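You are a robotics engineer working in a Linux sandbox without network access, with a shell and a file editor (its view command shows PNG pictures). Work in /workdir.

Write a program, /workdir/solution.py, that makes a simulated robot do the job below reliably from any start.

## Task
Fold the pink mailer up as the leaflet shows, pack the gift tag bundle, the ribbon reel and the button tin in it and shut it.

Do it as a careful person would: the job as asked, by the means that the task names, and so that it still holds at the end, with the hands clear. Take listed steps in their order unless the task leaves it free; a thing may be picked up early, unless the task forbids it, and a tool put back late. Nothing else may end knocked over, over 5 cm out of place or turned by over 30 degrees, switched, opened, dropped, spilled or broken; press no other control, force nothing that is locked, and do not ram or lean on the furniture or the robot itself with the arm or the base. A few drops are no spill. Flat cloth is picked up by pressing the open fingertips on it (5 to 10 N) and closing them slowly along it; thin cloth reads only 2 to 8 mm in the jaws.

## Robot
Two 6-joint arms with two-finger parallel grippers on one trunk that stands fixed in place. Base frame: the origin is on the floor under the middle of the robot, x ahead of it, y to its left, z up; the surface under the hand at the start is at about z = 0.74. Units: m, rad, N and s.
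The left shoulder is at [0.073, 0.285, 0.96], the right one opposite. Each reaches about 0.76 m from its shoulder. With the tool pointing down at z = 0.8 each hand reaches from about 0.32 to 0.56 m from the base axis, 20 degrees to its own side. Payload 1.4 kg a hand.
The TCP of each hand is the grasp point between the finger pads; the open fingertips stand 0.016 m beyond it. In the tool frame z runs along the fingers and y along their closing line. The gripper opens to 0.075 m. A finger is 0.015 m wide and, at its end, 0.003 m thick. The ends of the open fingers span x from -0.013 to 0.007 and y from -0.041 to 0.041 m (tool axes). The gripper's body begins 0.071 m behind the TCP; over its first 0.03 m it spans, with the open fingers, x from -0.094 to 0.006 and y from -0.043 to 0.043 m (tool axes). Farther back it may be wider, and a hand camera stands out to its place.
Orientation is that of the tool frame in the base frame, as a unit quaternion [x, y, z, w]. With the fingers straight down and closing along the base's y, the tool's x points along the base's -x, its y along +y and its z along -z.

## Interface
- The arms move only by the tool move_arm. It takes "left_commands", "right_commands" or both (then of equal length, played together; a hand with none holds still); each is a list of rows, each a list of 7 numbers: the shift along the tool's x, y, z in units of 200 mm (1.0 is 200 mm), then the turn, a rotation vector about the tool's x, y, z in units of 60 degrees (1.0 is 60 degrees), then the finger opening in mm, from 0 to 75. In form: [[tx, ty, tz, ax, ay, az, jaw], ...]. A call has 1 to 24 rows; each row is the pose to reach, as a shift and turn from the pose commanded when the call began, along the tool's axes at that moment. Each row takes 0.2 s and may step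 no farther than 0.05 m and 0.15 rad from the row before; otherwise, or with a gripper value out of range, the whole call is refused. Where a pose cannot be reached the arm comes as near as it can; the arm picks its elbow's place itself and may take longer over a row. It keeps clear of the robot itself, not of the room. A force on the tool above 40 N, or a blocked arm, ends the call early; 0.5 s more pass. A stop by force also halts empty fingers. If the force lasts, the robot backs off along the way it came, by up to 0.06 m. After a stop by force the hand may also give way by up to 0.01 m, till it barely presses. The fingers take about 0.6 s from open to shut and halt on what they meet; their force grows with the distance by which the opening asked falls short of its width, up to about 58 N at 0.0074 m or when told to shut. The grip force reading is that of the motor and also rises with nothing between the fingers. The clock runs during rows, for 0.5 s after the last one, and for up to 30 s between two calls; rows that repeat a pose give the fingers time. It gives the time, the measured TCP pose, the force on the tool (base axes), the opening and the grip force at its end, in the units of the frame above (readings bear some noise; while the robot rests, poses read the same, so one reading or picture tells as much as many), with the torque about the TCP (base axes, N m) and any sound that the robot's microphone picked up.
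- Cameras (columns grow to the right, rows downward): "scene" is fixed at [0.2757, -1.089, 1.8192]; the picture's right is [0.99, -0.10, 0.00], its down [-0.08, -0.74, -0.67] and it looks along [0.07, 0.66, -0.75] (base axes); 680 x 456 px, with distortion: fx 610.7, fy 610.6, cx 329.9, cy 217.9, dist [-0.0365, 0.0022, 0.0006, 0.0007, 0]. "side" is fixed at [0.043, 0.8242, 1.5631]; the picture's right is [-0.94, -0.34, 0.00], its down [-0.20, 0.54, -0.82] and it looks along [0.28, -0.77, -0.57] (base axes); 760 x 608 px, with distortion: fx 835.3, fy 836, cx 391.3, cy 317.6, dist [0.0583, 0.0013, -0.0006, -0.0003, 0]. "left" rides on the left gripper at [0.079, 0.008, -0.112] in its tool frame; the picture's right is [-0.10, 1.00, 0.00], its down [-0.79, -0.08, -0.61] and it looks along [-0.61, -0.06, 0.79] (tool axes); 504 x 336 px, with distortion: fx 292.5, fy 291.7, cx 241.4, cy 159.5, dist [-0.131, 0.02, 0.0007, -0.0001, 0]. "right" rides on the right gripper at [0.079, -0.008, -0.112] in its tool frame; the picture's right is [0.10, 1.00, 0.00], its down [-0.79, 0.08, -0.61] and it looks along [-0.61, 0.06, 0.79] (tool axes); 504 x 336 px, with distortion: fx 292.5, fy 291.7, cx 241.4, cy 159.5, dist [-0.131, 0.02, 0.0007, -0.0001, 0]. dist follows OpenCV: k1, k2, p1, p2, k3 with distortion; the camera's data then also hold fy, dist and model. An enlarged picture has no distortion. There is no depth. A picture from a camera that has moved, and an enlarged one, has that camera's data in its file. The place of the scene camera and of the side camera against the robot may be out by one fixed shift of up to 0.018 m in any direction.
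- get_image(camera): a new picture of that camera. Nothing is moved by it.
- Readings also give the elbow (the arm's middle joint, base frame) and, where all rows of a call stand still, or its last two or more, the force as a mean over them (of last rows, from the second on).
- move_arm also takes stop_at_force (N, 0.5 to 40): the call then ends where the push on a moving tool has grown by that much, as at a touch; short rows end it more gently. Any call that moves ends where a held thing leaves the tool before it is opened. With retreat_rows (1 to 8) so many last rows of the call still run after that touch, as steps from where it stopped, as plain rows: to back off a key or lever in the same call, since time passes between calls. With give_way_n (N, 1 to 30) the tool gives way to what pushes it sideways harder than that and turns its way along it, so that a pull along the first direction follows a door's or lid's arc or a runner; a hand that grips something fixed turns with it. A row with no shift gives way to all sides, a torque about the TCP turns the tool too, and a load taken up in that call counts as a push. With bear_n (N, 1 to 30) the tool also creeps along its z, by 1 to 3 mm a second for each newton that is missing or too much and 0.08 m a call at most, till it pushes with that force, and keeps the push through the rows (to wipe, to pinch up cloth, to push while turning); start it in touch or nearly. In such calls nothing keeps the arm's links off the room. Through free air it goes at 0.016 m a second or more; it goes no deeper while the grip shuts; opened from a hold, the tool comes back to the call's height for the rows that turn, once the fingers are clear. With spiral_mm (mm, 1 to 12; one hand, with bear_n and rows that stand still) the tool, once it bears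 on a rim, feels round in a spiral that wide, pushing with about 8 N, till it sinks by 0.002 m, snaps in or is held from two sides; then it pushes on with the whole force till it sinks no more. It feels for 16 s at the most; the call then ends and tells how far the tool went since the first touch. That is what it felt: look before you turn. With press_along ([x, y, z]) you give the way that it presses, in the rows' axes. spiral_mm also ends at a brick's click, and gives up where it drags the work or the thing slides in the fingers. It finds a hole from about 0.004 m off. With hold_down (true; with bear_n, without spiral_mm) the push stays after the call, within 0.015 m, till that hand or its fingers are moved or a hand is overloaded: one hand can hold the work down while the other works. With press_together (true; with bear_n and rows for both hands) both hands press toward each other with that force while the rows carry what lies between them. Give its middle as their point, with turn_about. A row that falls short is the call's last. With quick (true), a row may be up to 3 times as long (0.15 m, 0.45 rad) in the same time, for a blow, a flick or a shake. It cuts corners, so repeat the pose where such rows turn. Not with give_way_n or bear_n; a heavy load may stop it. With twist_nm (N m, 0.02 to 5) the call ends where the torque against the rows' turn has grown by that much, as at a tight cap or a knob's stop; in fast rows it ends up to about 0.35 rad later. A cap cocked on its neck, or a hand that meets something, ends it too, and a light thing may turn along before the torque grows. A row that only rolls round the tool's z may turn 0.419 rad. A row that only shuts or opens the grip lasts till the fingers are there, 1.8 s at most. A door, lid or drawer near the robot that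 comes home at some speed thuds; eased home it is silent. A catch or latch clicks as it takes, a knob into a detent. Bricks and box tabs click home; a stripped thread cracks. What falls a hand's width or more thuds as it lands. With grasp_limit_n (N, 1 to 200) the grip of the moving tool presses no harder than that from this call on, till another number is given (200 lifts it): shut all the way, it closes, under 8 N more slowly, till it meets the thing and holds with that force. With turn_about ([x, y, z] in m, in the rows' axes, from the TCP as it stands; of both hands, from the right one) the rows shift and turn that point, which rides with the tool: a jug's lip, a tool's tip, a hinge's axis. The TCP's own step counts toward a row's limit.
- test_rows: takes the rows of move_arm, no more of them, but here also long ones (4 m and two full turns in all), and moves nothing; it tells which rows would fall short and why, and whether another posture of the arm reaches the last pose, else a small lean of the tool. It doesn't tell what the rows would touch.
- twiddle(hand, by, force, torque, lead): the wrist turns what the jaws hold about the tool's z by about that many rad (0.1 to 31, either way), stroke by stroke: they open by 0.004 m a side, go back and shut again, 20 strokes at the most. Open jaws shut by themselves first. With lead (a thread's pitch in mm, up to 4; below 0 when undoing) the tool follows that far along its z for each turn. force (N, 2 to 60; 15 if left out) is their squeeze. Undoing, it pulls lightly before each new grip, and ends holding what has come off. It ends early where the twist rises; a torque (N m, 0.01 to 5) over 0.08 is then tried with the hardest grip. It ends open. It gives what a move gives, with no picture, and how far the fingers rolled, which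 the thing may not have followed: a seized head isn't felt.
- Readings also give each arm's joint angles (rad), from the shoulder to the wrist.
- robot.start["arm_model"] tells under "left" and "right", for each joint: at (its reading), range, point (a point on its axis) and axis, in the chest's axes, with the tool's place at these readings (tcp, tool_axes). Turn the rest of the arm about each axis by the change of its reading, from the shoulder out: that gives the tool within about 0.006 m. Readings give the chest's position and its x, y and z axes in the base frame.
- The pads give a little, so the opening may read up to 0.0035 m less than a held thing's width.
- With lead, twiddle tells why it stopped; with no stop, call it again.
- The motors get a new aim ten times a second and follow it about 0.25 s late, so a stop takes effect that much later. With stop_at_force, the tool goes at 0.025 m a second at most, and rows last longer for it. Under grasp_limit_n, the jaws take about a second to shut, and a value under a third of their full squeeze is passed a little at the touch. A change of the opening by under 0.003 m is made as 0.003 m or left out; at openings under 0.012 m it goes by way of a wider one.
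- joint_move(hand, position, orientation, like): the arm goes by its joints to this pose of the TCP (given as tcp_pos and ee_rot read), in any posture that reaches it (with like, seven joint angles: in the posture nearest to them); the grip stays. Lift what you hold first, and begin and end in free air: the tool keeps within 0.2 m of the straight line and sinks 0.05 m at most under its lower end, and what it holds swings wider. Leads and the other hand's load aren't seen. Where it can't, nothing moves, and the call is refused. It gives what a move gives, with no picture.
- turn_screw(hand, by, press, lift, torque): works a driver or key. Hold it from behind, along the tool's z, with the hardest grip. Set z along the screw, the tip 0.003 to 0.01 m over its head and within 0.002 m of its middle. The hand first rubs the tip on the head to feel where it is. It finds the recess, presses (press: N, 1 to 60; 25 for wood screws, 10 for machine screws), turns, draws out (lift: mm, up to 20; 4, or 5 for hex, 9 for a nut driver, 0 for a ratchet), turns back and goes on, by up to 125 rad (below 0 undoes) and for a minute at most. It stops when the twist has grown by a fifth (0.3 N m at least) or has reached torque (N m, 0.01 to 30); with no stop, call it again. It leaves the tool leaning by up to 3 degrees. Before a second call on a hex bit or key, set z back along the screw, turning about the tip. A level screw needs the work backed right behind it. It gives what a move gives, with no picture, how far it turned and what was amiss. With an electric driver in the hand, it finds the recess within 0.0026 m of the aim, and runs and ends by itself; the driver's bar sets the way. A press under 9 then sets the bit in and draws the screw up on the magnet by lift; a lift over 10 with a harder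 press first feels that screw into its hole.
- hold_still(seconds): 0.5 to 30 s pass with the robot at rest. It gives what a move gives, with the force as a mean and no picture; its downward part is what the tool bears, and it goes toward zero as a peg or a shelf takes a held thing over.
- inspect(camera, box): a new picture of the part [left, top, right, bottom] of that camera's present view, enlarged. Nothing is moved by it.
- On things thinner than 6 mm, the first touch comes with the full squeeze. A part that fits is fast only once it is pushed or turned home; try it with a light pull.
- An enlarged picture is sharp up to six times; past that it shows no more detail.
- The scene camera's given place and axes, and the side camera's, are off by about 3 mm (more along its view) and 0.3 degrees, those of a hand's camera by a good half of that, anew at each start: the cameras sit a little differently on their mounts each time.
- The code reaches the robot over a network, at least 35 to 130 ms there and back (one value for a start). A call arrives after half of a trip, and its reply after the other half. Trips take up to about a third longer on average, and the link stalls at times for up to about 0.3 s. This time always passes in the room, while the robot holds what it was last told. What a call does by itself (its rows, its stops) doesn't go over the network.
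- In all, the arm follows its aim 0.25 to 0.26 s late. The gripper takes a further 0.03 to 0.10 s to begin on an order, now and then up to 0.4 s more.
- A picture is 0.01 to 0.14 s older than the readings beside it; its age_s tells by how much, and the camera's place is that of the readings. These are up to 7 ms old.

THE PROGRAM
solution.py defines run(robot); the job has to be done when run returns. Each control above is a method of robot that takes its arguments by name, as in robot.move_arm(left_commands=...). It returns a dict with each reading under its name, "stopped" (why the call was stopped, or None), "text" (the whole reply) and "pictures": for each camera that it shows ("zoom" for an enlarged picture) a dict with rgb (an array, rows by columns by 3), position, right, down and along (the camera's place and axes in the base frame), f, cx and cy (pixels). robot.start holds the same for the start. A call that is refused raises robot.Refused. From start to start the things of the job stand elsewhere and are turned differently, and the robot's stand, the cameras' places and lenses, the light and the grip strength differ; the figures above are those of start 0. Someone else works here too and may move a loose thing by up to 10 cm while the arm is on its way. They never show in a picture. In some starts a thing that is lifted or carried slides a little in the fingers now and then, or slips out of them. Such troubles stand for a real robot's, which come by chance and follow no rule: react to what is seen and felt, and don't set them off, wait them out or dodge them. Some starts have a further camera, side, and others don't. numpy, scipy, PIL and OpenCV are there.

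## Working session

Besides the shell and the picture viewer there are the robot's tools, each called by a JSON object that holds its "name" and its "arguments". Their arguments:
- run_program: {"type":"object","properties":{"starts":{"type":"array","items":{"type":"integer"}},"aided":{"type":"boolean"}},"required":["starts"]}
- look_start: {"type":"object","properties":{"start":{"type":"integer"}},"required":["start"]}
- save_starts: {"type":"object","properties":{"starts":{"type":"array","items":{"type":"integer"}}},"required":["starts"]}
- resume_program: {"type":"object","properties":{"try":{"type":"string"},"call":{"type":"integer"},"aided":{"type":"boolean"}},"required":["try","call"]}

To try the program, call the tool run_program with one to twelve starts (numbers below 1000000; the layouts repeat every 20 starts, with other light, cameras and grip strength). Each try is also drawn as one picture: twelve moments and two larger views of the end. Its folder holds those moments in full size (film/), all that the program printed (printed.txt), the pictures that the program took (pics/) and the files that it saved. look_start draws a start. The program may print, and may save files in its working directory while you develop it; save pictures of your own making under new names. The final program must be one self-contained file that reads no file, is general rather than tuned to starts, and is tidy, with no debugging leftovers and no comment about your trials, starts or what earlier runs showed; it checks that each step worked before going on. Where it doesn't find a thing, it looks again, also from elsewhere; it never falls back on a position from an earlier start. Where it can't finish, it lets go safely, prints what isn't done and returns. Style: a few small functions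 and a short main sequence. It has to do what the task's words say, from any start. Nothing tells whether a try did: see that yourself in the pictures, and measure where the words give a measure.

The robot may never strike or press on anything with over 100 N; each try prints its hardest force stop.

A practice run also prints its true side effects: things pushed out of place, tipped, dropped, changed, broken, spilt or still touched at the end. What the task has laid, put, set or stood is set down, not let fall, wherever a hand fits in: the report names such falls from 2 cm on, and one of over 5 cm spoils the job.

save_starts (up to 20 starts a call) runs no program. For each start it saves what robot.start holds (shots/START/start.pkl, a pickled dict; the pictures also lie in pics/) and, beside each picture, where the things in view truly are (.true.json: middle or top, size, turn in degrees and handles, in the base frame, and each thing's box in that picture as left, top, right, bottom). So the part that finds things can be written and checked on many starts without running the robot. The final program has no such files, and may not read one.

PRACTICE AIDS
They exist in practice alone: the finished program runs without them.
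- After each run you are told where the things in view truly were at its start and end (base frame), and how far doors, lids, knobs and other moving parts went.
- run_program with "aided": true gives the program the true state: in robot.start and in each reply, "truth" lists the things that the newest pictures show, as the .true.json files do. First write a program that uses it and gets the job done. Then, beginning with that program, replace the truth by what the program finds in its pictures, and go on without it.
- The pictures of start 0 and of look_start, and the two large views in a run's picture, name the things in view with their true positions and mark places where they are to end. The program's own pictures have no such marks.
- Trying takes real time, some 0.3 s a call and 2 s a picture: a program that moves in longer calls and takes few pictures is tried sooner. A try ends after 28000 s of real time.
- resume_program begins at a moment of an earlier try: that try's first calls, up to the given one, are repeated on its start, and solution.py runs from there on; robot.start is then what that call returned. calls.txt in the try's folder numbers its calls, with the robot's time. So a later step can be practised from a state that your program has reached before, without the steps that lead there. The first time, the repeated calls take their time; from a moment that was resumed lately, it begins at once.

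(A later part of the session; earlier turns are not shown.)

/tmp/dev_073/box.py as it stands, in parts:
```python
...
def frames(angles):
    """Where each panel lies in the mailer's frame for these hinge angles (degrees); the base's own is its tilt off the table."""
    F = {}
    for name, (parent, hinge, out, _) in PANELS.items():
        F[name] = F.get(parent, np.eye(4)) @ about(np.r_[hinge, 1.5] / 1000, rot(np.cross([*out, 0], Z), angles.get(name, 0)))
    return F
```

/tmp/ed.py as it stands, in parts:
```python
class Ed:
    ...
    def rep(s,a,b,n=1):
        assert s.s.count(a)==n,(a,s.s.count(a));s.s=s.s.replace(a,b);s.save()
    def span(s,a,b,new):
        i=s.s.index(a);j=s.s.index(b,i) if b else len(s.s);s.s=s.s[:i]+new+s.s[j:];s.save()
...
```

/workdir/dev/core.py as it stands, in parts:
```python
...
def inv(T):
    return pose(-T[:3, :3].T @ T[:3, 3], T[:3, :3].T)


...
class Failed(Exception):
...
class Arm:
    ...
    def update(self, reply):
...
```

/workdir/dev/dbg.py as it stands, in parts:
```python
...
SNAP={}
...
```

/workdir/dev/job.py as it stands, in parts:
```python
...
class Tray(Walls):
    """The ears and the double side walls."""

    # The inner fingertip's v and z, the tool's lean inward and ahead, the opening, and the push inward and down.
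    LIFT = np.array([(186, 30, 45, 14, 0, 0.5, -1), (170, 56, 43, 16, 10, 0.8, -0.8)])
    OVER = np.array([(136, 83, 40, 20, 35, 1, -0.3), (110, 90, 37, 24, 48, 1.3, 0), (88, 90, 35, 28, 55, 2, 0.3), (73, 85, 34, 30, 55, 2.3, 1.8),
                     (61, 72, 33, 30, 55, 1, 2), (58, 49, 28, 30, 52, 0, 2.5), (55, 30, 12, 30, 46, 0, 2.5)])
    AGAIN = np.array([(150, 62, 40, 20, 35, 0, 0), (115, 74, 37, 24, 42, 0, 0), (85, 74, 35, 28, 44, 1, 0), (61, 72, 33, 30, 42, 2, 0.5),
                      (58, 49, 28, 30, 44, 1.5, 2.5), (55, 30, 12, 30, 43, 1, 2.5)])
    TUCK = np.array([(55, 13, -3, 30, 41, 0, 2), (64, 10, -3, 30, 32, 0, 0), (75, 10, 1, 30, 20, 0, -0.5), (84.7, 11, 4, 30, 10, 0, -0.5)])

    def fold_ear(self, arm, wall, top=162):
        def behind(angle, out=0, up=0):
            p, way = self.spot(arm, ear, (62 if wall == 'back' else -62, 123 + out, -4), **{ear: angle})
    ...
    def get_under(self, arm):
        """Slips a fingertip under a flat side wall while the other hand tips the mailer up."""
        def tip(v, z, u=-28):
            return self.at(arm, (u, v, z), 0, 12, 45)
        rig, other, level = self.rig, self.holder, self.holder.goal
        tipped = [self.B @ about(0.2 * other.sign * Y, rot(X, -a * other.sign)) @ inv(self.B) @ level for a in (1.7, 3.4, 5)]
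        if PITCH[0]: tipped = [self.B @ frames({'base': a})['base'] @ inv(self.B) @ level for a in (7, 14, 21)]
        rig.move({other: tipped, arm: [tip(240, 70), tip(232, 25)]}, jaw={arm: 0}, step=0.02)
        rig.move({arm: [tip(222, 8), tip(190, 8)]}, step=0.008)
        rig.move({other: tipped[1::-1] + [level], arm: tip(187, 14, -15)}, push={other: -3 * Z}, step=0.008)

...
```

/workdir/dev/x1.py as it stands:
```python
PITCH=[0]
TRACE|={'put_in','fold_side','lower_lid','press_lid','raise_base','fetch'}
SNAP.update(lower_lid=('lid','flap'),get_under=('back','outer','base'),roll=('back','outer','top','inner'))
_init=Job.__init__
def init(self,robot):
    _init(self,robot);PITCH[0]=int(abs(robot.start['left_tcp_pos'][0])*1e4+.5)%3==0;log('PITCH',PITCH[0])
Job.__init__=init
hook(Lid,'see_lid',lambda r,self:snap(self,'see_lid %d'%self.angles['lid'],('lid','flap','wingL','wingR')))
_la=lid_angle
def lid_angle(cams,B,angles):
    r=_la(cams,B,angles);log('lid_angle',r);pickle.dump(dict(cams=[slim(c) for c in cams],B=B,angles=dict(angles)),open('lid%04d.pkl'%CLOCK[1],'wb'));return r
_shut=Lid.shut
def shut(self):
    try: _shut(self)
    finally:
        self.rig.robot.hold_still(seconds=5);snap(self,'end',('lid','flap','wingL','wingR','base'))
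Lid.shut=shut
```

```bash
cd /workdir/runs; for d in 084_start*; do echo "== $d"; grep -E "snap roll|click|CK.*fold_side|look fold_side" $d/log.txt | sed -E 's/ \([-0-9. ]+\)//g; s/err\([-0-9. ]+\)//; s/snap roll //; s/HEARD fold_side.//; s/heard //; s/look fold_side.look//; s/CK ck3_[0-9]+ fold_side t=[0-9]+/|/; s/^ *[0-9]+ //' | head -14 | tr '\n' ';' | cut -c1-520; echo; done
```

```text
== 084_start120
|;back=88 oR=90 tR=99 iR=28;back=88 oR=90 tR=71 iR=108;back=88 oR=90 tR=71 iR=108;lock_tab click;  back=88/89 oR=90/? tR=87/? iR=89/91;|;back=nan oL=90 tL=99 iL=31;back=nan oL=90 tL=68 iL=112;back=nan oL=90 tL=68 iL=111;lock_tab click;  back=89/89 oL=89/? tL=74/91 iL=88/88;

== 084_start121
|;back=84 oR=89 tR=91 iR=43;back=84 oR=90 tR=69 iR=110;back=84 oR=90 tR=69 iR=110;lock_tab click;  back=88/88 oR=88/? tR=84/80 iR=89/100;|;back=nan oL=90 tL=99 iL=28;back=nan oL=90 tL=70 iL=110;back=nan oL=90 tL=70 iL=110;lock_tab click;  back=89/89 oL=89/? tL=79/? iL=88/98 tR=90/79 iR=90/100;

== 084_start123
|;back=84 oR=89 tR=91 iR=43;back=84 oR=90 tR=70 iR=110;back=84 oR=90 tR=70 iR=110;back=84 oR=90 tR=79 iR=101;lock_tab click;  back=87/88 oR=89/? tR=84/84 iR=89/96;|;back=89 oL=90 tL=99 iL=30;back=89 oL=90 tL=70 iL=109;back=89 oL=90 tL=70 iL=109;lock_tab click;  back=89/89 oL=93/? tL=81/82 iL=88/97 tR=90/83;

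== 084_start124
|;back=88 oR=89 tR=71 iR=68;back=87 oR=90 tR=68 iR=111;back=86 oR=90 tR=63 iR=117;back=86 oR=90 tR=62 iR=117;  back=84/84 oR=52/? tR=49/38 iR=59/70;|;back=89 oR=84 tR=49 iR=88;back=88 oR=90 tR=54 iR=123;back=87 oR=90 tR=56 iR=122;back=87 oR=90 tR=60 iR=119;  back=85/85 oR=51/? tR=49/38 iR=61/72;|;back=89 oR=84 tR=46 iR=92;

== 084_start126
|;back=84 oR=90 tR=91 iR=42;back=85 oR=90 tR=70 iR=110;back=85 oR=90 tR=79 iR=101;lock_tab click;  back=89/88 oR=89/? tR=88/? iR=90/?;|;back=nan oL=90 tL=99 iL=27;back=nan oL=90 tL=70 iL=108;back=nan oL=90 tL=70 iL=108;lock_tab click;  back=89/89 oL=89/? tL=82/? iL=89/? tR=90/80 iR=90/99;

== 084_start128
|;back=88 oR=90 tR=99 iR=33;back=88 oR=90 tR=71 iR=108;lock_tab click;  back=88/88 oR=87/90 tR=87/95 iR=90/84;|;back=nan oL=90 tL=99 iL=28;back=nan oL=90 tL=69 iL=110;back=nan oL=90 tL=69 iL=110;lock_tab click;  back=89/89 oL=89/90 tL=84/83 iL=89/96;

== 084_start130
|;back=88 oR=90 tR=99 iR=30;back=88 oR=90 tR=70 iR=110;back=88 oR=90 tR=70 iR=110;lock_tab click;  back=88/89 oR=89/? tR=91/? iR=92/85;|;back=nan oL=90 tL=99 iL=29;back=nan oL=90 tL=70 iL=108;back=nan oL=90 tL=70 iL=108;lock_tab click;  back=89/89 oL=89/? tL=86/? iL=89/?;

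== 084_start131
|;back=89 oR=86 tR=76 iR=66;back=nan oR=90 tR=58 iR=121;back=87 oR=90 tR=62 iR=118;back=87 oR=90 tR=60 iR=116;  back=85/85 oR=51/? tR=45/38 iR=60/67;|;back=89 oR=85 tR=50 iR=89;back=89 oR=90 tR=63 iR=114;back=89 oR=90 tR=59 iR=118;back=88 oR=90 tR=60 iR=119;  back=86/86 oR=51/? tR=44/38 iR=61/68;|;back=89 oR=84 tR=49 iR=90;

== 084_start133
|;back=88 oR=90 tR=99 iR=29;back=88 oR=90 tR=71 iR=108;back=88 oR=90 tR=71 iR=108;lock_tab click;  back=88/89 feL=103/93 oR=89/? tR=84/? iR=89/87;|;back=nan oL=90 tL=99 iL=27;back=nan oL=90 tL=70 iL=109;back=nan oL=90 tL=70 iL=109;lock_tab click;  back=89/89 oL=89/? tL=79/95 iL=88/84;

== 084_start135
|;back=87 oR=90 tR=99 iR=30;back=87 oR=90 tR=71 iR=109;back=87 oR=90 tR=71 iR=109;lock_tab click;  back=88/89 oR=89/? tR=83/82 iR=89/97;|;back=nan oL=90 tL=99 iL=29;back=nan oL=90 tL=70 iL=108;back=nan oL=90 tL=70 iL=108;lock_tab click;  back=89/89 oL=89/? tL=83/81 iL=89/98 tR=90/82 iR=90/97;

== 084_start136
|;back=84 oR=90 tR=91 iR=39;back=85 oR=90 tR=70 iR=110;back=85 oR=90 tR=70 iR=110;lock_tab click;  back=88/88 oR=88/? tR=88/93 iR=90/86;|;back=nan oL=90 tL=99 iL=31;back=nan oL=90 tL=69 iL=110;back=nan oL=90 tL=69 iL=110;lock_tab click;  back=89/89 oL=89/? tL=79/82 iL=88/97;

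== 084_start138
```

```bash
cd /workdir/dev; mkdir -p old/v084; cp core.py box.py vis.py items.py cal.py job.py main.py x1.py old/v084/
cat > e1.py <<'E'
from ed import Ed
j=Ed('job.py')
j.rep("""        if PITCH[0]: tipped = [self.B @ frames({'base': a})['base'] @ inv(self.B) @ level for a in (7, 14, 21)]\n""","")
j.span("    OVER = np.array(","    AGAIN =","""    OVER = np.array([(140, 72, 40, 20, 35, 1.2, -0.4), (116, 76, 38, 22, 44, 1.6, -0.2), (98, 77, 36, 25, 50, 2.2, 0), (86, 77, 35, 28, 55, 3.5, 0.8),
                     (76, 72, 34, 30, 55, 3.2, 2.8), (68, 62, 33, 30, 55, 1.5, 3.5), (58, 47, 28, 30, 52, 0, 2.8), (55, 30, 12, 30, 46, 0, 2.5)])
""")
E
python3 e1.py; cat ed.py; grep -n -A4 "OVER = " job.py
cat > x2.py <<'E'
TRACE|={'fold_side'}
SNAP.update(roll=('back','front','outer','top','inner'))
_roll=Tray.roll
def roll(self,arm,keys):
    if len(keys)>8:
        _roll(self,arm,keys[:3])
        for k in keys[3:]: _roll(self,arm,[k])
    else: _roll(self,arm,keys)
Tray.roll=roll
_fs=Tray.fold_side
def fold_side(self,arm):
    _fs(self,arm);raise Failed('exp')
Tray.fold_side=fold_side
E
./mk.sh x2.py
```

```text
class Ed:
    def __init__(s,f): s.p='/workdir/dev/'+f;s.s=open(s.p).read()
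    def rep(s,a,b,n=1):
        assert s.s.count(a)==n,(a,s.s.count(a));s.s=s.s.replace(a,b);s.save()
    def span(s,a,b,new):
        i=s.s.index(a);j=s.s.index(b,i) if b else len(s.s);s.s=s.s[:i]+new+s.s[j:];s.save()
    def save(s): open(s.p,'w').write(s.s)
337:    OVER = np.array([(140, 72, 40, 20, 35, 1.2, -0.4), (116, 76, 38, 22, 44, 1.6, -0.2), (98, 77, 36, 25, 50, 2.2, 0), (86, 77, 35, 28, 55, 3.5, 0.8),
338-                     (76, 72, 34, 30, 55, 3.2, 2.8), (68, 62, 33, 30, 55, 1.5, 3.5), (58, 47, 28, 30, 52, 0, 2.8), (55, 30, 12, 30, 46, 0, 2.5)])
339-    AGAIN = np.array([(150, 62, 40, 20, 35, 0, 0), (115, 74, 37, 24, 42, 0, 0), (85, 74, 35, 28, 44, 1, 0), (61, 72, 33, 30, 42, 2, 0.5),
340-                      (58, 49, 28, 30, 44, 1.5, 2.5), (55, 30, 12, 30, 43, 1, 2.5)])
341-    TUCK = np.array([(55, 13, -3, 30, 41, 0, 2), (64, 10, -3, 30, 32, 0, 0), (75, 10, 1, 30, 20, 0, -0.5), (84.7, 11, 4, 30, 10, 0, -0.5)])
```

{"name": "resume_program", "arguments": {"try": "084_start124", "call": 248, "aided": true}}

```text
start 124: the program ran to its end; ended at 438 s after 68 calls; force stops 0; side effects: mailer front is still touched; picture: runs/085_start124/film.png
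truly, at the start (base frame, m): pink mailer middle [0.348, -0.109, 0.741], turned -94.0 degrees; gift tag bundle middle [0.567, 0.125, 0.748], turned 178.0 degrees; pink mailer inside top [0.352, -0.11, 0.743], turned -94.0 degrees; ribbon reel middle [0.42, -0.372, 0.748], turned -167.0 degrees; button tin middle [0.452, -0.49, 0.748], turned 101.0 degrees; pink mailer left front ear middle [0.28, 0.008, 0.741], turned to -0.0 degrees (shut 90.0, open 0.0); pink mailer right inner wall middle [0.335, -0.288, 0.741], turned to 0.0 degrees (shut 90.0, open 0.0); pink mailer right wall top middle [0.337, -0.259, 0.741], turned to -0.0 degrees (shut 90.0, open 0.0); pink mailer right outer wall middle [0.339, -0.229, 0.741], turned to -0.0 degrees (shut 90.0, open 0.0); pink mailer left outer wall middle [0.357, 0.01, 0.741], turned to -0.0 degrees (shut 90.0, open 0.0); pink mailer right front ear middle [0.263, -0.215, 0.741], turned to -0.0 degrees (shut 90.0, open 0.0); pink mailer left wall top middle [0.36, 0.04, 0.741], turned to -0.0 degrees (shut 90.0, open 0.0); pink mailer front wall middle [0.271, -0.103, 0.741], turned to 0.0 degrees (shut 90.0, open 0.0); pink mailer left inner wall middle [0.362, 0.069, 0.741], turned to -0.0 degrees (shut 90.0, open 0.0); pink mailer right back ear middle [0.416, -0.227, 0.741], turned to 0.0 degrees (shut 90.0, open 0.0); pink mailer left back ear middle [0.433, -0.003, 0.741], turned to 0.0 degrees (shut 90.0, open 0.0)
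truly, at the end (base frame, m): pink mailer middle [0.409, 0.006, 0.741], turned -90.0 degrees; gift tag bundle middle [0.469, 0.335, 0.748], turned 180.0 degrees; pink mailer inside top [0.413, 0.006, 0.743], turned -90.0 degrees; ribbon reel middle [0.42, -0.372, 0.748], turned -167.0 degrees; button tin middle [0.452, -0.49, 0.748], turned 101.0 degrees; pink mailer left front ear middle [0.38, 0.095, 0.767], turned to 92.1 degrees (shut 90.0, open 0.0); pink mailer front wall middle [0.358, 0.006, 0.768], turned to 90.1 degrees (shut 90.0, open 0.0); pink mailer left back ear middle [0.439, 0.096, 0.767], turned to 90.3 degrees (shut 90.0, open 0.0); pink mailer left outer wall middle [0.409, 0.126, 0.742], turned to 0.9 degrees (shut 90.0, open 0.0); pink mailer back wall middle [0.462, 0.007, 0.768], turned to 88.6 degrees (shut 90.0, open 0.0); pink mailer left wall top middle [0.409, 0.156, 0.742], turned to 0.9 degrees (shut 90.0, open 0.0); pink mailer lid middle [0.463, 0.007, 0.844], turned to 1.1 degrees (shut 90.0, open 0.0); pink mailer left lid wing middle [0.464, 0.108, 0.845], turned to -6.6 degrees (shut 90.0, open 0.0); pink mailer right lid wing middle [0.463, -0.095, 0.845], turned to 1.3 degrees (shut 90.0, open 0.0); pink mailer left inner wall middle [0.409, 0.185, 0.744], turned to 0.6 degrees (shut 90.0, open 0.0); pink mailer right inner wall middle [0.41, -0.08, 0.769], turned to 88.4 degrees (shut 90.0, open 0.0)
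truly, parts that move: pink mailer left front ear turns from 90 (shut) to 0 (open) degrees: -0 at the start, -50.4 to 159.5 on the way, 92.1 at the end; pink mailer right inner wall turns from 90 (shut) to 0 (open) degrees: 0 at the start, 0 to 110.3 on the way, 88.4 at the end; pink mailer right wall top turns from 90 (shut) to 0 (open) degrees: -0 at the start, -0 to 99 on the way, 90.8 at the end; pink mailer right outer wall turns from 90 (shut) to 0 (open) degrees: -0 at the start, -0 to 90.6 on the way, 89.5 at the end; pink mailer left outer wall turns from 90 (shut) to 0 (open) degrees: -0 at the start, -0 to 3.6 on the way, 0.9 at the end; pink mailer right front ear turns from 90 (shut) to 0 (open) degrees: -0 at the start, -50.4 to 162.6 on the way, 89.4 at the end; pink mailer left wall top turns from 90 (shut) to 0 (open) degrees: -0 at the start, -0 to 0.9 on the way, 0.9 at the end; pink mailer front wall turns from 90 (shut) to 0 (open) degrees: 0 at the start, 0 to 154.1 on the way, 90.1 at the end
FAILED exp @ fold_sides/fold/fold_side
```

```bash
cd /workdir/runs; cut -c1-150 085_start124/log.txt | sed -n 9,50p
```

```text
 260 ~fold_side:1212 R (-8 -151 63) e(2 2 2) F(6 -3 -3) w35.2
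 262 snap roll back=87 front=92 oR=51 tR=9 iR=8 (1.1 9.0 2.6)
 263 ~fold_side:1212 R (-8 -128 69) e(1 6 6) F(5 -3 -2) w43.9
 265 snap roll back=87 front=91 oR=73 tR=7 iR=6 (1.1 6.0 1.6)
 266 ~fold_side:1212 R (-9 -111 69) e(-1 7 5) F(6 -2 -1) w49.9
 268 snap roll back=87 front=90 oR=89 tR=6 iR=5 (0.1 4.0 1.6)
 269 ~fold_side:1212 R (-8 -103 67) e(-2 6 3) F(6 -3 -2) w54.7
 271 snap roll back=87 front=90 oR=91 tR=18 iR=11 (0.1 3.0 1.6)
 272 ~fold_side:1212 R (-9 -94 60) e(-3 5 1) F(1 -4 7) w55.0
 274 snap roll back=87 front=90 oR=91 tR=43 iR=12 (0.1 3.0 1.6)
 275 ~fold_side:1212 R (-8 -89 48) e(-2 2 -1) F(-6 -4 5) w55.0
 277 snap roll back=87 front=90 oR=91 tR=75 iR=11 (0.1 3.0 1.6)
 278 ~fold_side:1212 R (-11 -82 35) e(-3 -1 -1) F(-6 -4 5) w52.0
 280 snap roll back=87 front=90 oR=91 tR=99 iR=14 (0.1 3.0 1.6)
 281 ~fold_side:1212 R (-12 -72 26) e(-3 6 1) F(-4 -2 4) w46.2
 283 snap roll back=87 front=90 oR=90 tR=99 iR=30 (0.1 3.0 1.6)
 284 STOP roll/roll stopped in row 6 (right hand): the held thing left the tool;
 285 ~fold_side:1218 R (-7 -88 14) e(0 2 3) F(3 5 -2) w9.9
 287 snap roll back=87 front=90 oR=90 tR=70 iR=110 (1.1 3.0 1.6)
 287 ~fold_side:1218 R (-7 -88 14) e(0 2 3) F(3 5 -2) w9.9
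 289 snap roll back=87 front=90 oR=90 tR=70 iR=110 (1.1 3.0 1.6)
 290 ~fold_side:1218 R (-7 -88 13) e(-0 1 2) F(-0 4 8) w9.2
 291 ~fold_side:1218 R (-7 -88 13) e(-0 1 4) F(-4 -5 4) w9.2
 292 HEARD fold_side/lock_tab heard click
 292 ~fold_side:1218 R (-8 -89 5) e(-1 0 -4) F(0 0 12) w9.4
 293 ~fold_side:1218 R (-7 -91 8) e(0 -1 -1) F(6 5 -1) w9.2
 294 ~fold_side:1218 R (-7 -90 10) e(0 -0 1) F(2 1 -4) w24.4
 295 ~fold_side:1219 R (-5 -88 96) e(2 2 2) F(0 -0 -3) w24.4
 296 ~fold_side:1223 R (-2 -86 73) e(-2 -0 1) F(1 1 3) w0.0
 297 ~fold_side:1223 R (3 -84 73) e(3 2 1) F(2 1 2) w0.0
 298 ~fold_side:1223 R (0 -85 72) e(0 0 -0) F(-0 -1 0) w0.0
 299 ~fold_side:1223 R (3 -83 62) e(3 2 3) F(1 1 4) w0.0
 300 ~fold_side:1223 R (0 -86 56) e(0 -0 -1) F(1 2 15) w0.0
 301 ~fold_side:1223 R (3 -83 115) e(3 2 5) F(-0 1 -4) w0.0
 314 look fold_side/look (420.3 1.6 0.0) err(0.2 -0.8 -0.1) back=88/89 oR=88/? tR=88/? iR=90/88
 316 FAILED exp @ fold_sides/fold/fold_side t=432 real=190 feL=92 front=90 beL=90 oL=1 back=89 tL=1 lid=1 wL=-7 wR=1 iL=1 iR=88 base=0
```

```bash
cd /workdir/runs; awk '/fold the wings/{c=1} c' 084_start133/log.txt | grep -v "~lower\|~press" | head -48 | cut -c1-190; for d in 084_start1{20,21,23,26,28,30,35,36}; do echo == $d; awk '/fold the wings/{c=1} c' $d/log.txt | grep -E "look (fold_wing|start_lid|start_flap)" | sed -E 's/err\([-0-9. ]+\)//' | cut -c6-150; done
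```

```text
 499 CK ck5_499 fold the wings t=655
 503 look hold/look (419.4 -5.2 -39.9) err(0.6 -0.4 0.0) front=88/? back=89/?
 506 pinched fold/hold R (-51 -38 30) e(1 4 4) F(-0 0 3) w2.5
 514 look hold/look (441.4 -3.6 0.6) err(1.2 -0.1 0.5) back=89/90
 514 CK ck5_514 fold_wing t=666
 517 pinched fold_wing/start_wing L (57 105 108) e(0 -0 -2) F(13 -1 2) w2.1
 531 look fold_wing/look (441.4 -1.2 0.5) err(0.3 0.3 0.4) lid=-0/-2 wL=109/98
 538 look hold/look (441.8 -2.8 0.5) err(0.6 -1.3 0.4) front=89/? back=88/? wL=108/98
 541 pinched fold/hold L (-48 39 29) e(4 -3 2) F(5 -2 -0) w2.5
 549 look hold/look (439.4 -2.3 -1.1) err(0.2 0.3 -0.2) back=88/89 wL=107/98
 549 CK ck5_549 fold_wing t=712
 552 pinched fold_wing/start_wing R (56 -106 113) e(2 -0 3) F(1 -1 4) w2.1
 565 look fold_wing/look (441.1 -0.1 -0.2) err(0.9 -1.6 -0.3) lid=0/-2 wL=106/98 wR=93/?
 565 CK ck5_565 fold_wing t=740
 574 look fold_wing/look (438.8 -1.1 -1.0) err(0.7 -1.6 -0.1) lid=1/-2 wL=106/98 wR=97/102
 574 CK ck6_574 shut the lid t=754
 578 pinched shut/start_flap R (59 -40 177) e(2 -0 1) F(4 2 2) w2.1
 608 look start_lid/look (509.7 19.3 16.4) moved(67.6 18.6 16.4) err(0.2 -1.4 0.3) lid=40/39 flap=69/69 wL=105/97
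 608 CK ck6_608 lower_lid t=799
 611 snap lower_lid lid=39 flap=69 (-0.2 1.4 -0.3)
 616 snap lower_lid lid=50 flap=75 (5.2 1.9 0.7)
 619 snap lower_lid lid=69 flap=70 (18.5 1.1 2.7)
 622 snap lower_lid lid=73 flap=70 (21.4 0.3 1.7)
 625 snap lower_lid lid=82 flap=69 (21.4 0.3 1.7)
 628 snap lower_lid lid=83 flap=65 (15.7 -1.2 -1.3)
 631 snap lower_lid lid=86 flap=51 (15.7 -1.2 -1.3)
 634 snap lower_lid lid=86 flap=40 (15.7 -1.2 -1.3)
 637 snap lower_lid lid=52 flap=55 (11.3 -2.0 -3.3)
 642 look see_lid/look (522.0 19.4 13.4) moved(11.8 -3.4 -3.0) err(0.6 -1.4 0.3) lid=50/52 flap=58/55 wL=104/97
 645 lid_angle 53
 650 look see_lid/look (522.2 19.1 13.4) err(0.7 -1.8 0.3) lid=52/52 flap=56/55 wL=104/97
 652 snap see_lid 51 lid=52 flap=55 wL=97 wR=102 (-0.7 1.8 -0.3)
 652 CK ck6_652 lower_lid t=834
 655 snap lower_lid lid=52 flap=55 (-0.7 1.8 -0.3)
 660 snap lower_lid lid=66 flap=62 (0.3 1.6 -0.3)
 663 snap lower_lid lid=82 flap=64 (4.2 -3.5 1.7)
 666 snap lower_lid lid=80 flap=69 (13.9 -1.7 2.7)
 669 snap lower_lid lid=83 flap=72 (16.1 -1.1 2.7)
 672 snap lower_lid lid=84 flap=66 (10.8 -1.9 -0.3)
 675 snap lower_lid lid=86 flap=48 (8.6 -2.5 -1.3)
 678 snap lower_lid lid=87 flap=39 (8.6 -2.5 -1.3)
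 681 snap lower_lid lid=52 flap=55 (7.4 -3.2 -1.3)
 686 look see_lid/look (531.5 16.7 11.9) moved(8.5 -4.5 -1.5) err(1.2 -1.2 -0.2) lid=52/52 flap=57/55 wL=103/96
 689 lid_angle 55
 694 look see_lid/look (531.7 16.6 11.9) err(1.3 -1.4 -0.2) lid=53/52 flap=56/55 wL=103/96
 696 snap see_lid 52 lid=52 flap=55 wL=96 wR=102 (-1.3 1.3 0.2)
 696 CK ck6_696 lower_lid t=865
 699 snap lower_lid lid=52 flap=55 (-1.3 1.3 0.2)
== 084_start120
look fold_wing/look (438.9 2.8 0.6)  lid=0/-2 wL=99/98
look fold_wing/look (439.7 -2.6 0.2)  lid=2/-2 wR=101/97
look start_lid/look (437.8 -1.9 3.2) moved(-1.6 1.0 2.9)  lid=31/27 flap=83/85
== 084_start121
look fold_wing/look (439.4 0.3 0.7)  lid=-1/-2 tL=90/81 iL=90/98 wL=96/98 tR=90/79 iR=90/100
look fold_wing/look (441.6 1.3 0.6)  lid=1/-2 tL=90/81 iL=90/98 tR=90/79 iR=90/100 wR=110/98
look start_lid/look (439.8 -0.4 4.5) moved(-4.2 -1.5 3.8)  lid=32/29 flap=82/85 tL=90/81 iL=90/98 tR=90/79 iR=90/100 wR=110/97
== 084_start123
look fold_wing/look (434.7 0.5 0.7)  lid=-0/-2 tL=90/82 iL=90/97 wL=107/97 tR=90/83
look fold_wing/look (438.9 -1.9 -0.4)  lid=2/-2 tL=90/82 iL=90/97 wL=104/97 tR=90/83 wR=96/98
look start_lid/look (441.3 0.0 2.6) moved(-0.6 1.5 2.4)  lid=32/29 flap=83/85 tL=90/82 iL=90/97 wL=104/97 tR=90/83
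== 084_start126
look fold_wing/look (437.4 0.1 0.2)  lid=-1/-2 tL=90/83 iL=90/96 wL=96/97 tR=90/80 iR=90/99
look fold_wing/look (435.3 0.8 -0.2)  lid=-1/-2 tL=90/83 iL=90/96 iR=90/99 wR=99/98
look start_lid/look (437.0 0.5 2.8) moved(-0.4 -1.5 2.4)  lid=30/? flap=87/? tL=90/83 iL=90/96 tR=90/80 iR=90/99
== 084_start128
look fold_wing/look (439.6 -1.7 0.8)  lid=-1/-2 tL=90/83 iL=90/96 wL=96/97
look fold_wing/look (437.8 0.2 -0.0)  lid=-0/-2 tL=90/83 iL=90/96 wR=101/98
look start_lid/look (438.5 1.2 2.1) moved(-0.8 1.3 2.0)  lid=34/31 flap=81/84 tL=90/83 iL=90/96
== 084_start130
look fold_wing/look (433.1 -2.2 0.5)  lid=-1/-2 tL=90/83 wL=97/98
look fold_wing/look (432.4 -0.4 -0.0)  lid=1/-2 tL=90/83 wR=99/98
look start_lid/look (433.7 -2.7 4.1) moved(-1.0 -3.5 3.6)  lid=30/? flap=87/87 tL=90/83
== 084_start135
look fold_wing/look (438.0 -1.2 0.5)  lid=-1/-2 tL=90/82 iL=90/98 wL=98/98 tR=90/82 iR=90/97
look fold_wing/look (435.3 -0.6 -0.5)  lid=-1/-2 tL=90/82 iL=90/98 tR=90/82 iR=90/97 wR=98/98
look start_lid/look (433.3 -0.2 3.3) moved(-4.5 -1.4 3.2)  lid=31/30 flap=84/85 tL=90/82 iL=90/98 tR=90/82 iR=90/97
== 084_start136
look fold_wing/look (439.6 -1.1 0.8)  lid=-1/-2 tL=90/82 iL=90/97 wL=100/98
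look fold_wing/look (440.0 0.1 -0.2)  lid=-1/-2 tL=90/82 iL=90/97 wR=98/98
look start_lid/look (436.5 0.2 1.6) moved(-3.3 0.0 1.5)  lid=31/29 flap=80/81 tL=90/82 iL=90/97
```

```bash
cd /workdir/runs; ls 084_start133 | grep -v "pkl\|json" ; ls 084_start133/film; sed -n 574,606p 084_start133/calls.txt | cut -c1-260; grep -n "ck6" 084_start135/log.txt
```

```text
calls.txt
film
film.png
log.txt
pics
printed.txt
solution.py
00_0s.png
01_37s.png
02_61s.png
03_112s.png
04_165s.png
05_276s.png
06_388s.png
07_519s.png
08_598s.png
09_722s.png
10_844s.png
11_963s.png
574 754.3 s get_image
575 756.0 s move_arm
576 758.0 s move_arm
577 759.4 s move_arm
578 760.8 s move_arm
579 766.2 s move_arm
580 767.4 s move_arm
581 769.0 s move_arm
582 770.0 s move_arm
583 771.4 s move_arm
584 774.5 s move_arm
585 778.5 s move_arm
586 780.2 s move_arm
587 781.0 s move_arm
588 782.0 s move_arm
589 783.9 s move_arm
590 785.7 s move_arm
591 791.1 s move_arm
592 792.1 s move_arm
593 793.9 s move_arm
594 795.7 s move_arm
595 797.3 s move_arm
596 799.3 s move_arm
597 799.4 s inspect
598 799.5 s inspect
599 799.6 s get_image
600 799.7 s get_image
601 801.2 s get_image
602 801.3 s get_image
603 801.4 s get_image
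604 801.5 s get_image
605 801.9 s inspect
606 802.0 s inspect
173: 579 CK ck6_579 shut the lid t=754
176: 605 CK ck6_605 lower_lid t=800
```

```bash
cd /workdir/runs; awk '/fold the front and back/{c=1} c' 084_start138/log.txt | head -42 | cut -c1-170; echo; grep -E "raise_base" 084_start130/log.txt | cut -c1-150;  grep -E "raise_base" 084_start126/log.txt | cut -c1-150; grep -E "survey|align" 084_start138/log.txt | cut -c1-250
```

```text
  87 CK ck1_87 fold the front and back walls t=97
  92 look drag/look (292.5 -0.5 -1.5) err(-0.3 0.2 0.0)
 103 look drag/look (321.4 -0.7 49.8) moved(-7.5 13.2 -11.4) err(-0.5 -1.3 0.3)
 109 look flip_front/look (320.4 -0.7 49.8) err(-1.2 -0.6 0.3)
 124 look flip_front/look (318.7 -3.3 49.4) err(-0.6 -0.5 -0.1) front=2/1
 130 look flip_front/look (318.5 -3.7 49.4) err(-1.1 -0.5 -0.1)
 145 look flip_front/look (318.7 -3.5 49.1) err(-0.8 -0.6 -0.4) front=11/11
 146 ~raise_base:1047 L (90 40 30) e(-0 11 -5) F(-1 -1 2) w0.0
 147 ~raise_base:1048 L (90 28 6) e(0 -1 1) F(-2 0 4) w0.0
 148 ~raise_base:1049 L (90 32 4) e(-0 3 -1) F(-1 -1 15) w0.0
 149 ~raise_base:1050 R (-120 -26 23) e(-4 -1 -2) F(-0 -1 4) w0.0
 150 ~raise_base:1051 R (-115 -25 4) e(-0 -0 1) F(-1 -3 6) w0.0
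 151 ~raise_base:1053 R (-114 -25 4) e(-10 0 2) F(-10 -1 9) w0.0
 153 ~raise_base:1056 R (53 -31 149) e(24 -6 7) F(-7 0 -2) w0.0
 154 ~raise_base:1057 R (-71 -72 151) e(4 -2 1) F(-5 4 -2) w0.0
 155 ~raise_base:1058 L (91 23 124) e(1 -6 4) F(3 0 -3) w0.0
 160 look raise_base/look (319.2 -4.1 49.3) err(-0.9 -1.4 -0.2) base=0/1 front=12/? back=2/0
 161 ~raise_base:1047 L (88 38 30) e(-2 9 -5) F(-0 -1 3) w0.0
 162 ~raise_base:1048 L (92 25 8) e(2 -4 3) F(-1 -0 4) w0.0
 163 ~raise_base:1049 L (89 33 3) e(-1 4 -2) F(1 -1 16) w0.0
 164 ~raise_base:1050 R (-116 -26 26) e(0 -1 1) F(0 -2 2) w0.0
 165 ~raise_base:1051 R (-115 -26 4) e(0 -1 1) F(1 -2 5) w0.0
 166 ~raise_base:1053 R (-114 -25 4) e(-9 -0 2) F(-10 -0 10) w0.0
 168 ~raise_base:1056 R (52 -32 150) e(23 -7 7) F(-7 2 -1) w0.0
 169 ~raise_base:1057 R (-70 -72 151) e(5 -2 1) F(-6 5 -1) w0.0
 170 ~raise_base:1058 L (92 24 124) e(2 -5 4) F(-0 0 -3) w0.0
 175 look raise_base/look (319.3 -4.0 49.4) err(-0.8 -1.4 -0.1) base=1/1 front=12/? back=2/1
 176 ~raise_base:1047 L (89 38 31) e(-1 9 -4) F(-2 -1 4) w0.0
 177 ~raise_base:1048 L (90 25 8) e(0 -3 3) F(-1 -0 4) w0.0
 178 ~raise_base:1049 L (89 32 3) e(-1 4 -2) F(-0 -2 16) w0.0
 179 ~raise_base:1050 R (-121 -25 25) e(-5 -0 -0) F(0 -1 3) w0.0
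 180 ~raise_base:1051 R (-114 -25 4) e(1 -0 1) F(-1 -2 7) w0.0
 181 ~raise_base:1052 R (-114 -26 4) e(1 -1 1) F(-2 -2 7) w0.0
 182 ~raise_base:1052 R (-114 -26 4) e(1 -1 1) F(-2 -3 8) w0.0
 183 ~raise_base:1052 R (-114 -26 4) e(1 -1 1) F(-2 -1 8) w0.0
 184 ~raise_base:1053 R (-113 -25 4) e(-8 -0 2) F(-7 -1 7) w0.0
 186 ~raise_base:1056 R (52 -31 149) e(24 -6 7) F(-9 1 -1) w0.0
 187 ~raise_base:1057 R (-71 -71 152) e(4 -1 2) F(-5 4 -2) w0.0
 188 ~raise_base:1058 L (91 23 123) e(1 -5 3) F(1 0 -4) w0.0
 193 look raise_base/look (319.8 -4.0 49.7) err(-1.2 -1.0 0.2) base=1/1 front=12/? back=3/1
 195 FAILED the back crease does not give @ fold_walls t=249 real=400 beL=0 iR=-0 tR=0 oL=0 wL=0 tL=0 oR=0 back=1 feR=0 iL=-0 lid=0 base=1

 153 ~raise_base:1047 L (86 36 31) e(-4 5 -4) F(-1 -1 4) w0.0
 154 ~raise_base:1048 L (89 28 6) e(-1 -3 1) F(-1 -1 4) w0.0
 155 ~raise_base:1049 L (88 32 2) e(-2 2 -3) F(-2 -2 10) w0.0
 156 ~raise_base:1050 R (-122 -25 23) e(-6 -0 -2) F(0 -1 2) w0.0
 157 ~raise_base:1051 R (-113 -27 5) e(2 -2 2) F(-1 -1 6) w0.0
 158 ~raise_base:1052 R (-113 -27 5) e(2 -2 2) F(-4 -1 7) w0.0
 159 ~raise_base:1052 R (-113 -27 5) e(2 -2 2) F(-3 -1 7) w0.0
 160 ~raise_base:1052 R (-114 -26 4) e(1 -1 1) F(-5 -2 9) w0.0
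 161 ~raise_base:1053 R (-112 -27 5) e(-7 -2 2) F(-7 0 4) w0.0
 163 ~raise_base:1056 R (43 -28 148) e(14 -3 6) F(-10 2 -2) w0.0
 164 ~raise_base:1057 R (-71 -71 153) e(4 -1 3) F(-6 5 -1) w0.0
 165 ~raise_base:1058 L (90 24 123) e(-0 -6 3) F(1 2 -4) w0.0
 170 look raise_base/look (353.8 -1.7 46.2) err(-1.0 -0.9 0.1) base=39/39 front=13/13 back=39/?
 137 ~raise_base:1047 L (88 39 26) e(-2 9 -9) F(-1 -1 2) w0.0
 138 ~raise_base:1048 L (91 29 5) e(1 -1 -0) F(-2 -1 6) w0.0
 139 ~raise_base:1049 L (90 33 2) e(0 3 -3) F(-1 3 14) w0.0
 140 ~raise_base:1050 R (-123 -24 25) e(-7 1 0) F(-1 0 3) w0.0
 141 ~raise_base:1051 R (-113 -27 4) e(2 -2 1) F(-0 -0 6) w0.0
 142 ~raise_base:1052 R (-113 -26 4) e(2 -1 1) F(1 -4 7) w0.0
 143 ~raise_base:1052 R (-113 -26 4) e(2 -1 1) F(2 -3 7) w0.0
 144 ~raise_base:1052 R (-113 -26 4) e(2 -1 1) F(1 -3 9) w0.0
 145 ~raise_base:1053 R (-112 -26 4) e(-8 -1 2) F(-6 -1 7) w0.0
 147 ~raise_base:1056 R (41 -26 146) e(12 -1 4) F(-10 2 -1) w0.0
 148 ~raise_base:1057 R (-74 -71 151) e(1 -1 1) F(-6 4 -1) w0.0
 149 ~raise_base:1058 L (90 25 123) e(0 -6 3) F(1 1 -4) w0.0
 154 look raise_base/look (359.1 -0.6 42.8) err(-0.1 0.7 -0.3) base=39/39 front=15/15 back=38/?
  14 survey 1 [0.6 0.5 0.6 0.3 0.9 0.8] [([-0.5, -0.3, -0.2, -1.3, 0.1, -1.7], [0.0, -1.0, 2.0]), ([-0.5, -0.3, 0.0, -2.7, -1.7, -2.5], [-1.0, 1.0, 1.0])]
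  17 align (281.4 33.4 16.8) true (274.0 33.0 16.0) {'scene': [-1.0, -10.0, -11.0], 'side': [10.0, -10.0, -9.0]}
  84 survey 2 [0.7 0.8 0.8 0.5 0.9 0.8 1.1 1.1 0.8 1.  0.8 0.5 1.  1.  1.2 1.2 0.9 0.9] [([-0.9, -0.5, -0.4, -1.1, 0.0, -2.3], [1.0, -1.0, -2.0]), ([-0.8, -0.3, 0.1, -3.0, -1.7, -2.7], [-1.0, 1.0, 2.0])]
  87 align (292.7 -0.7 -1.5) true (284.0 -2.0 -2.0) {'scene': [1.0, -10.0, -12.0], 'side': [8.0, -8.0, -6.0]}
```

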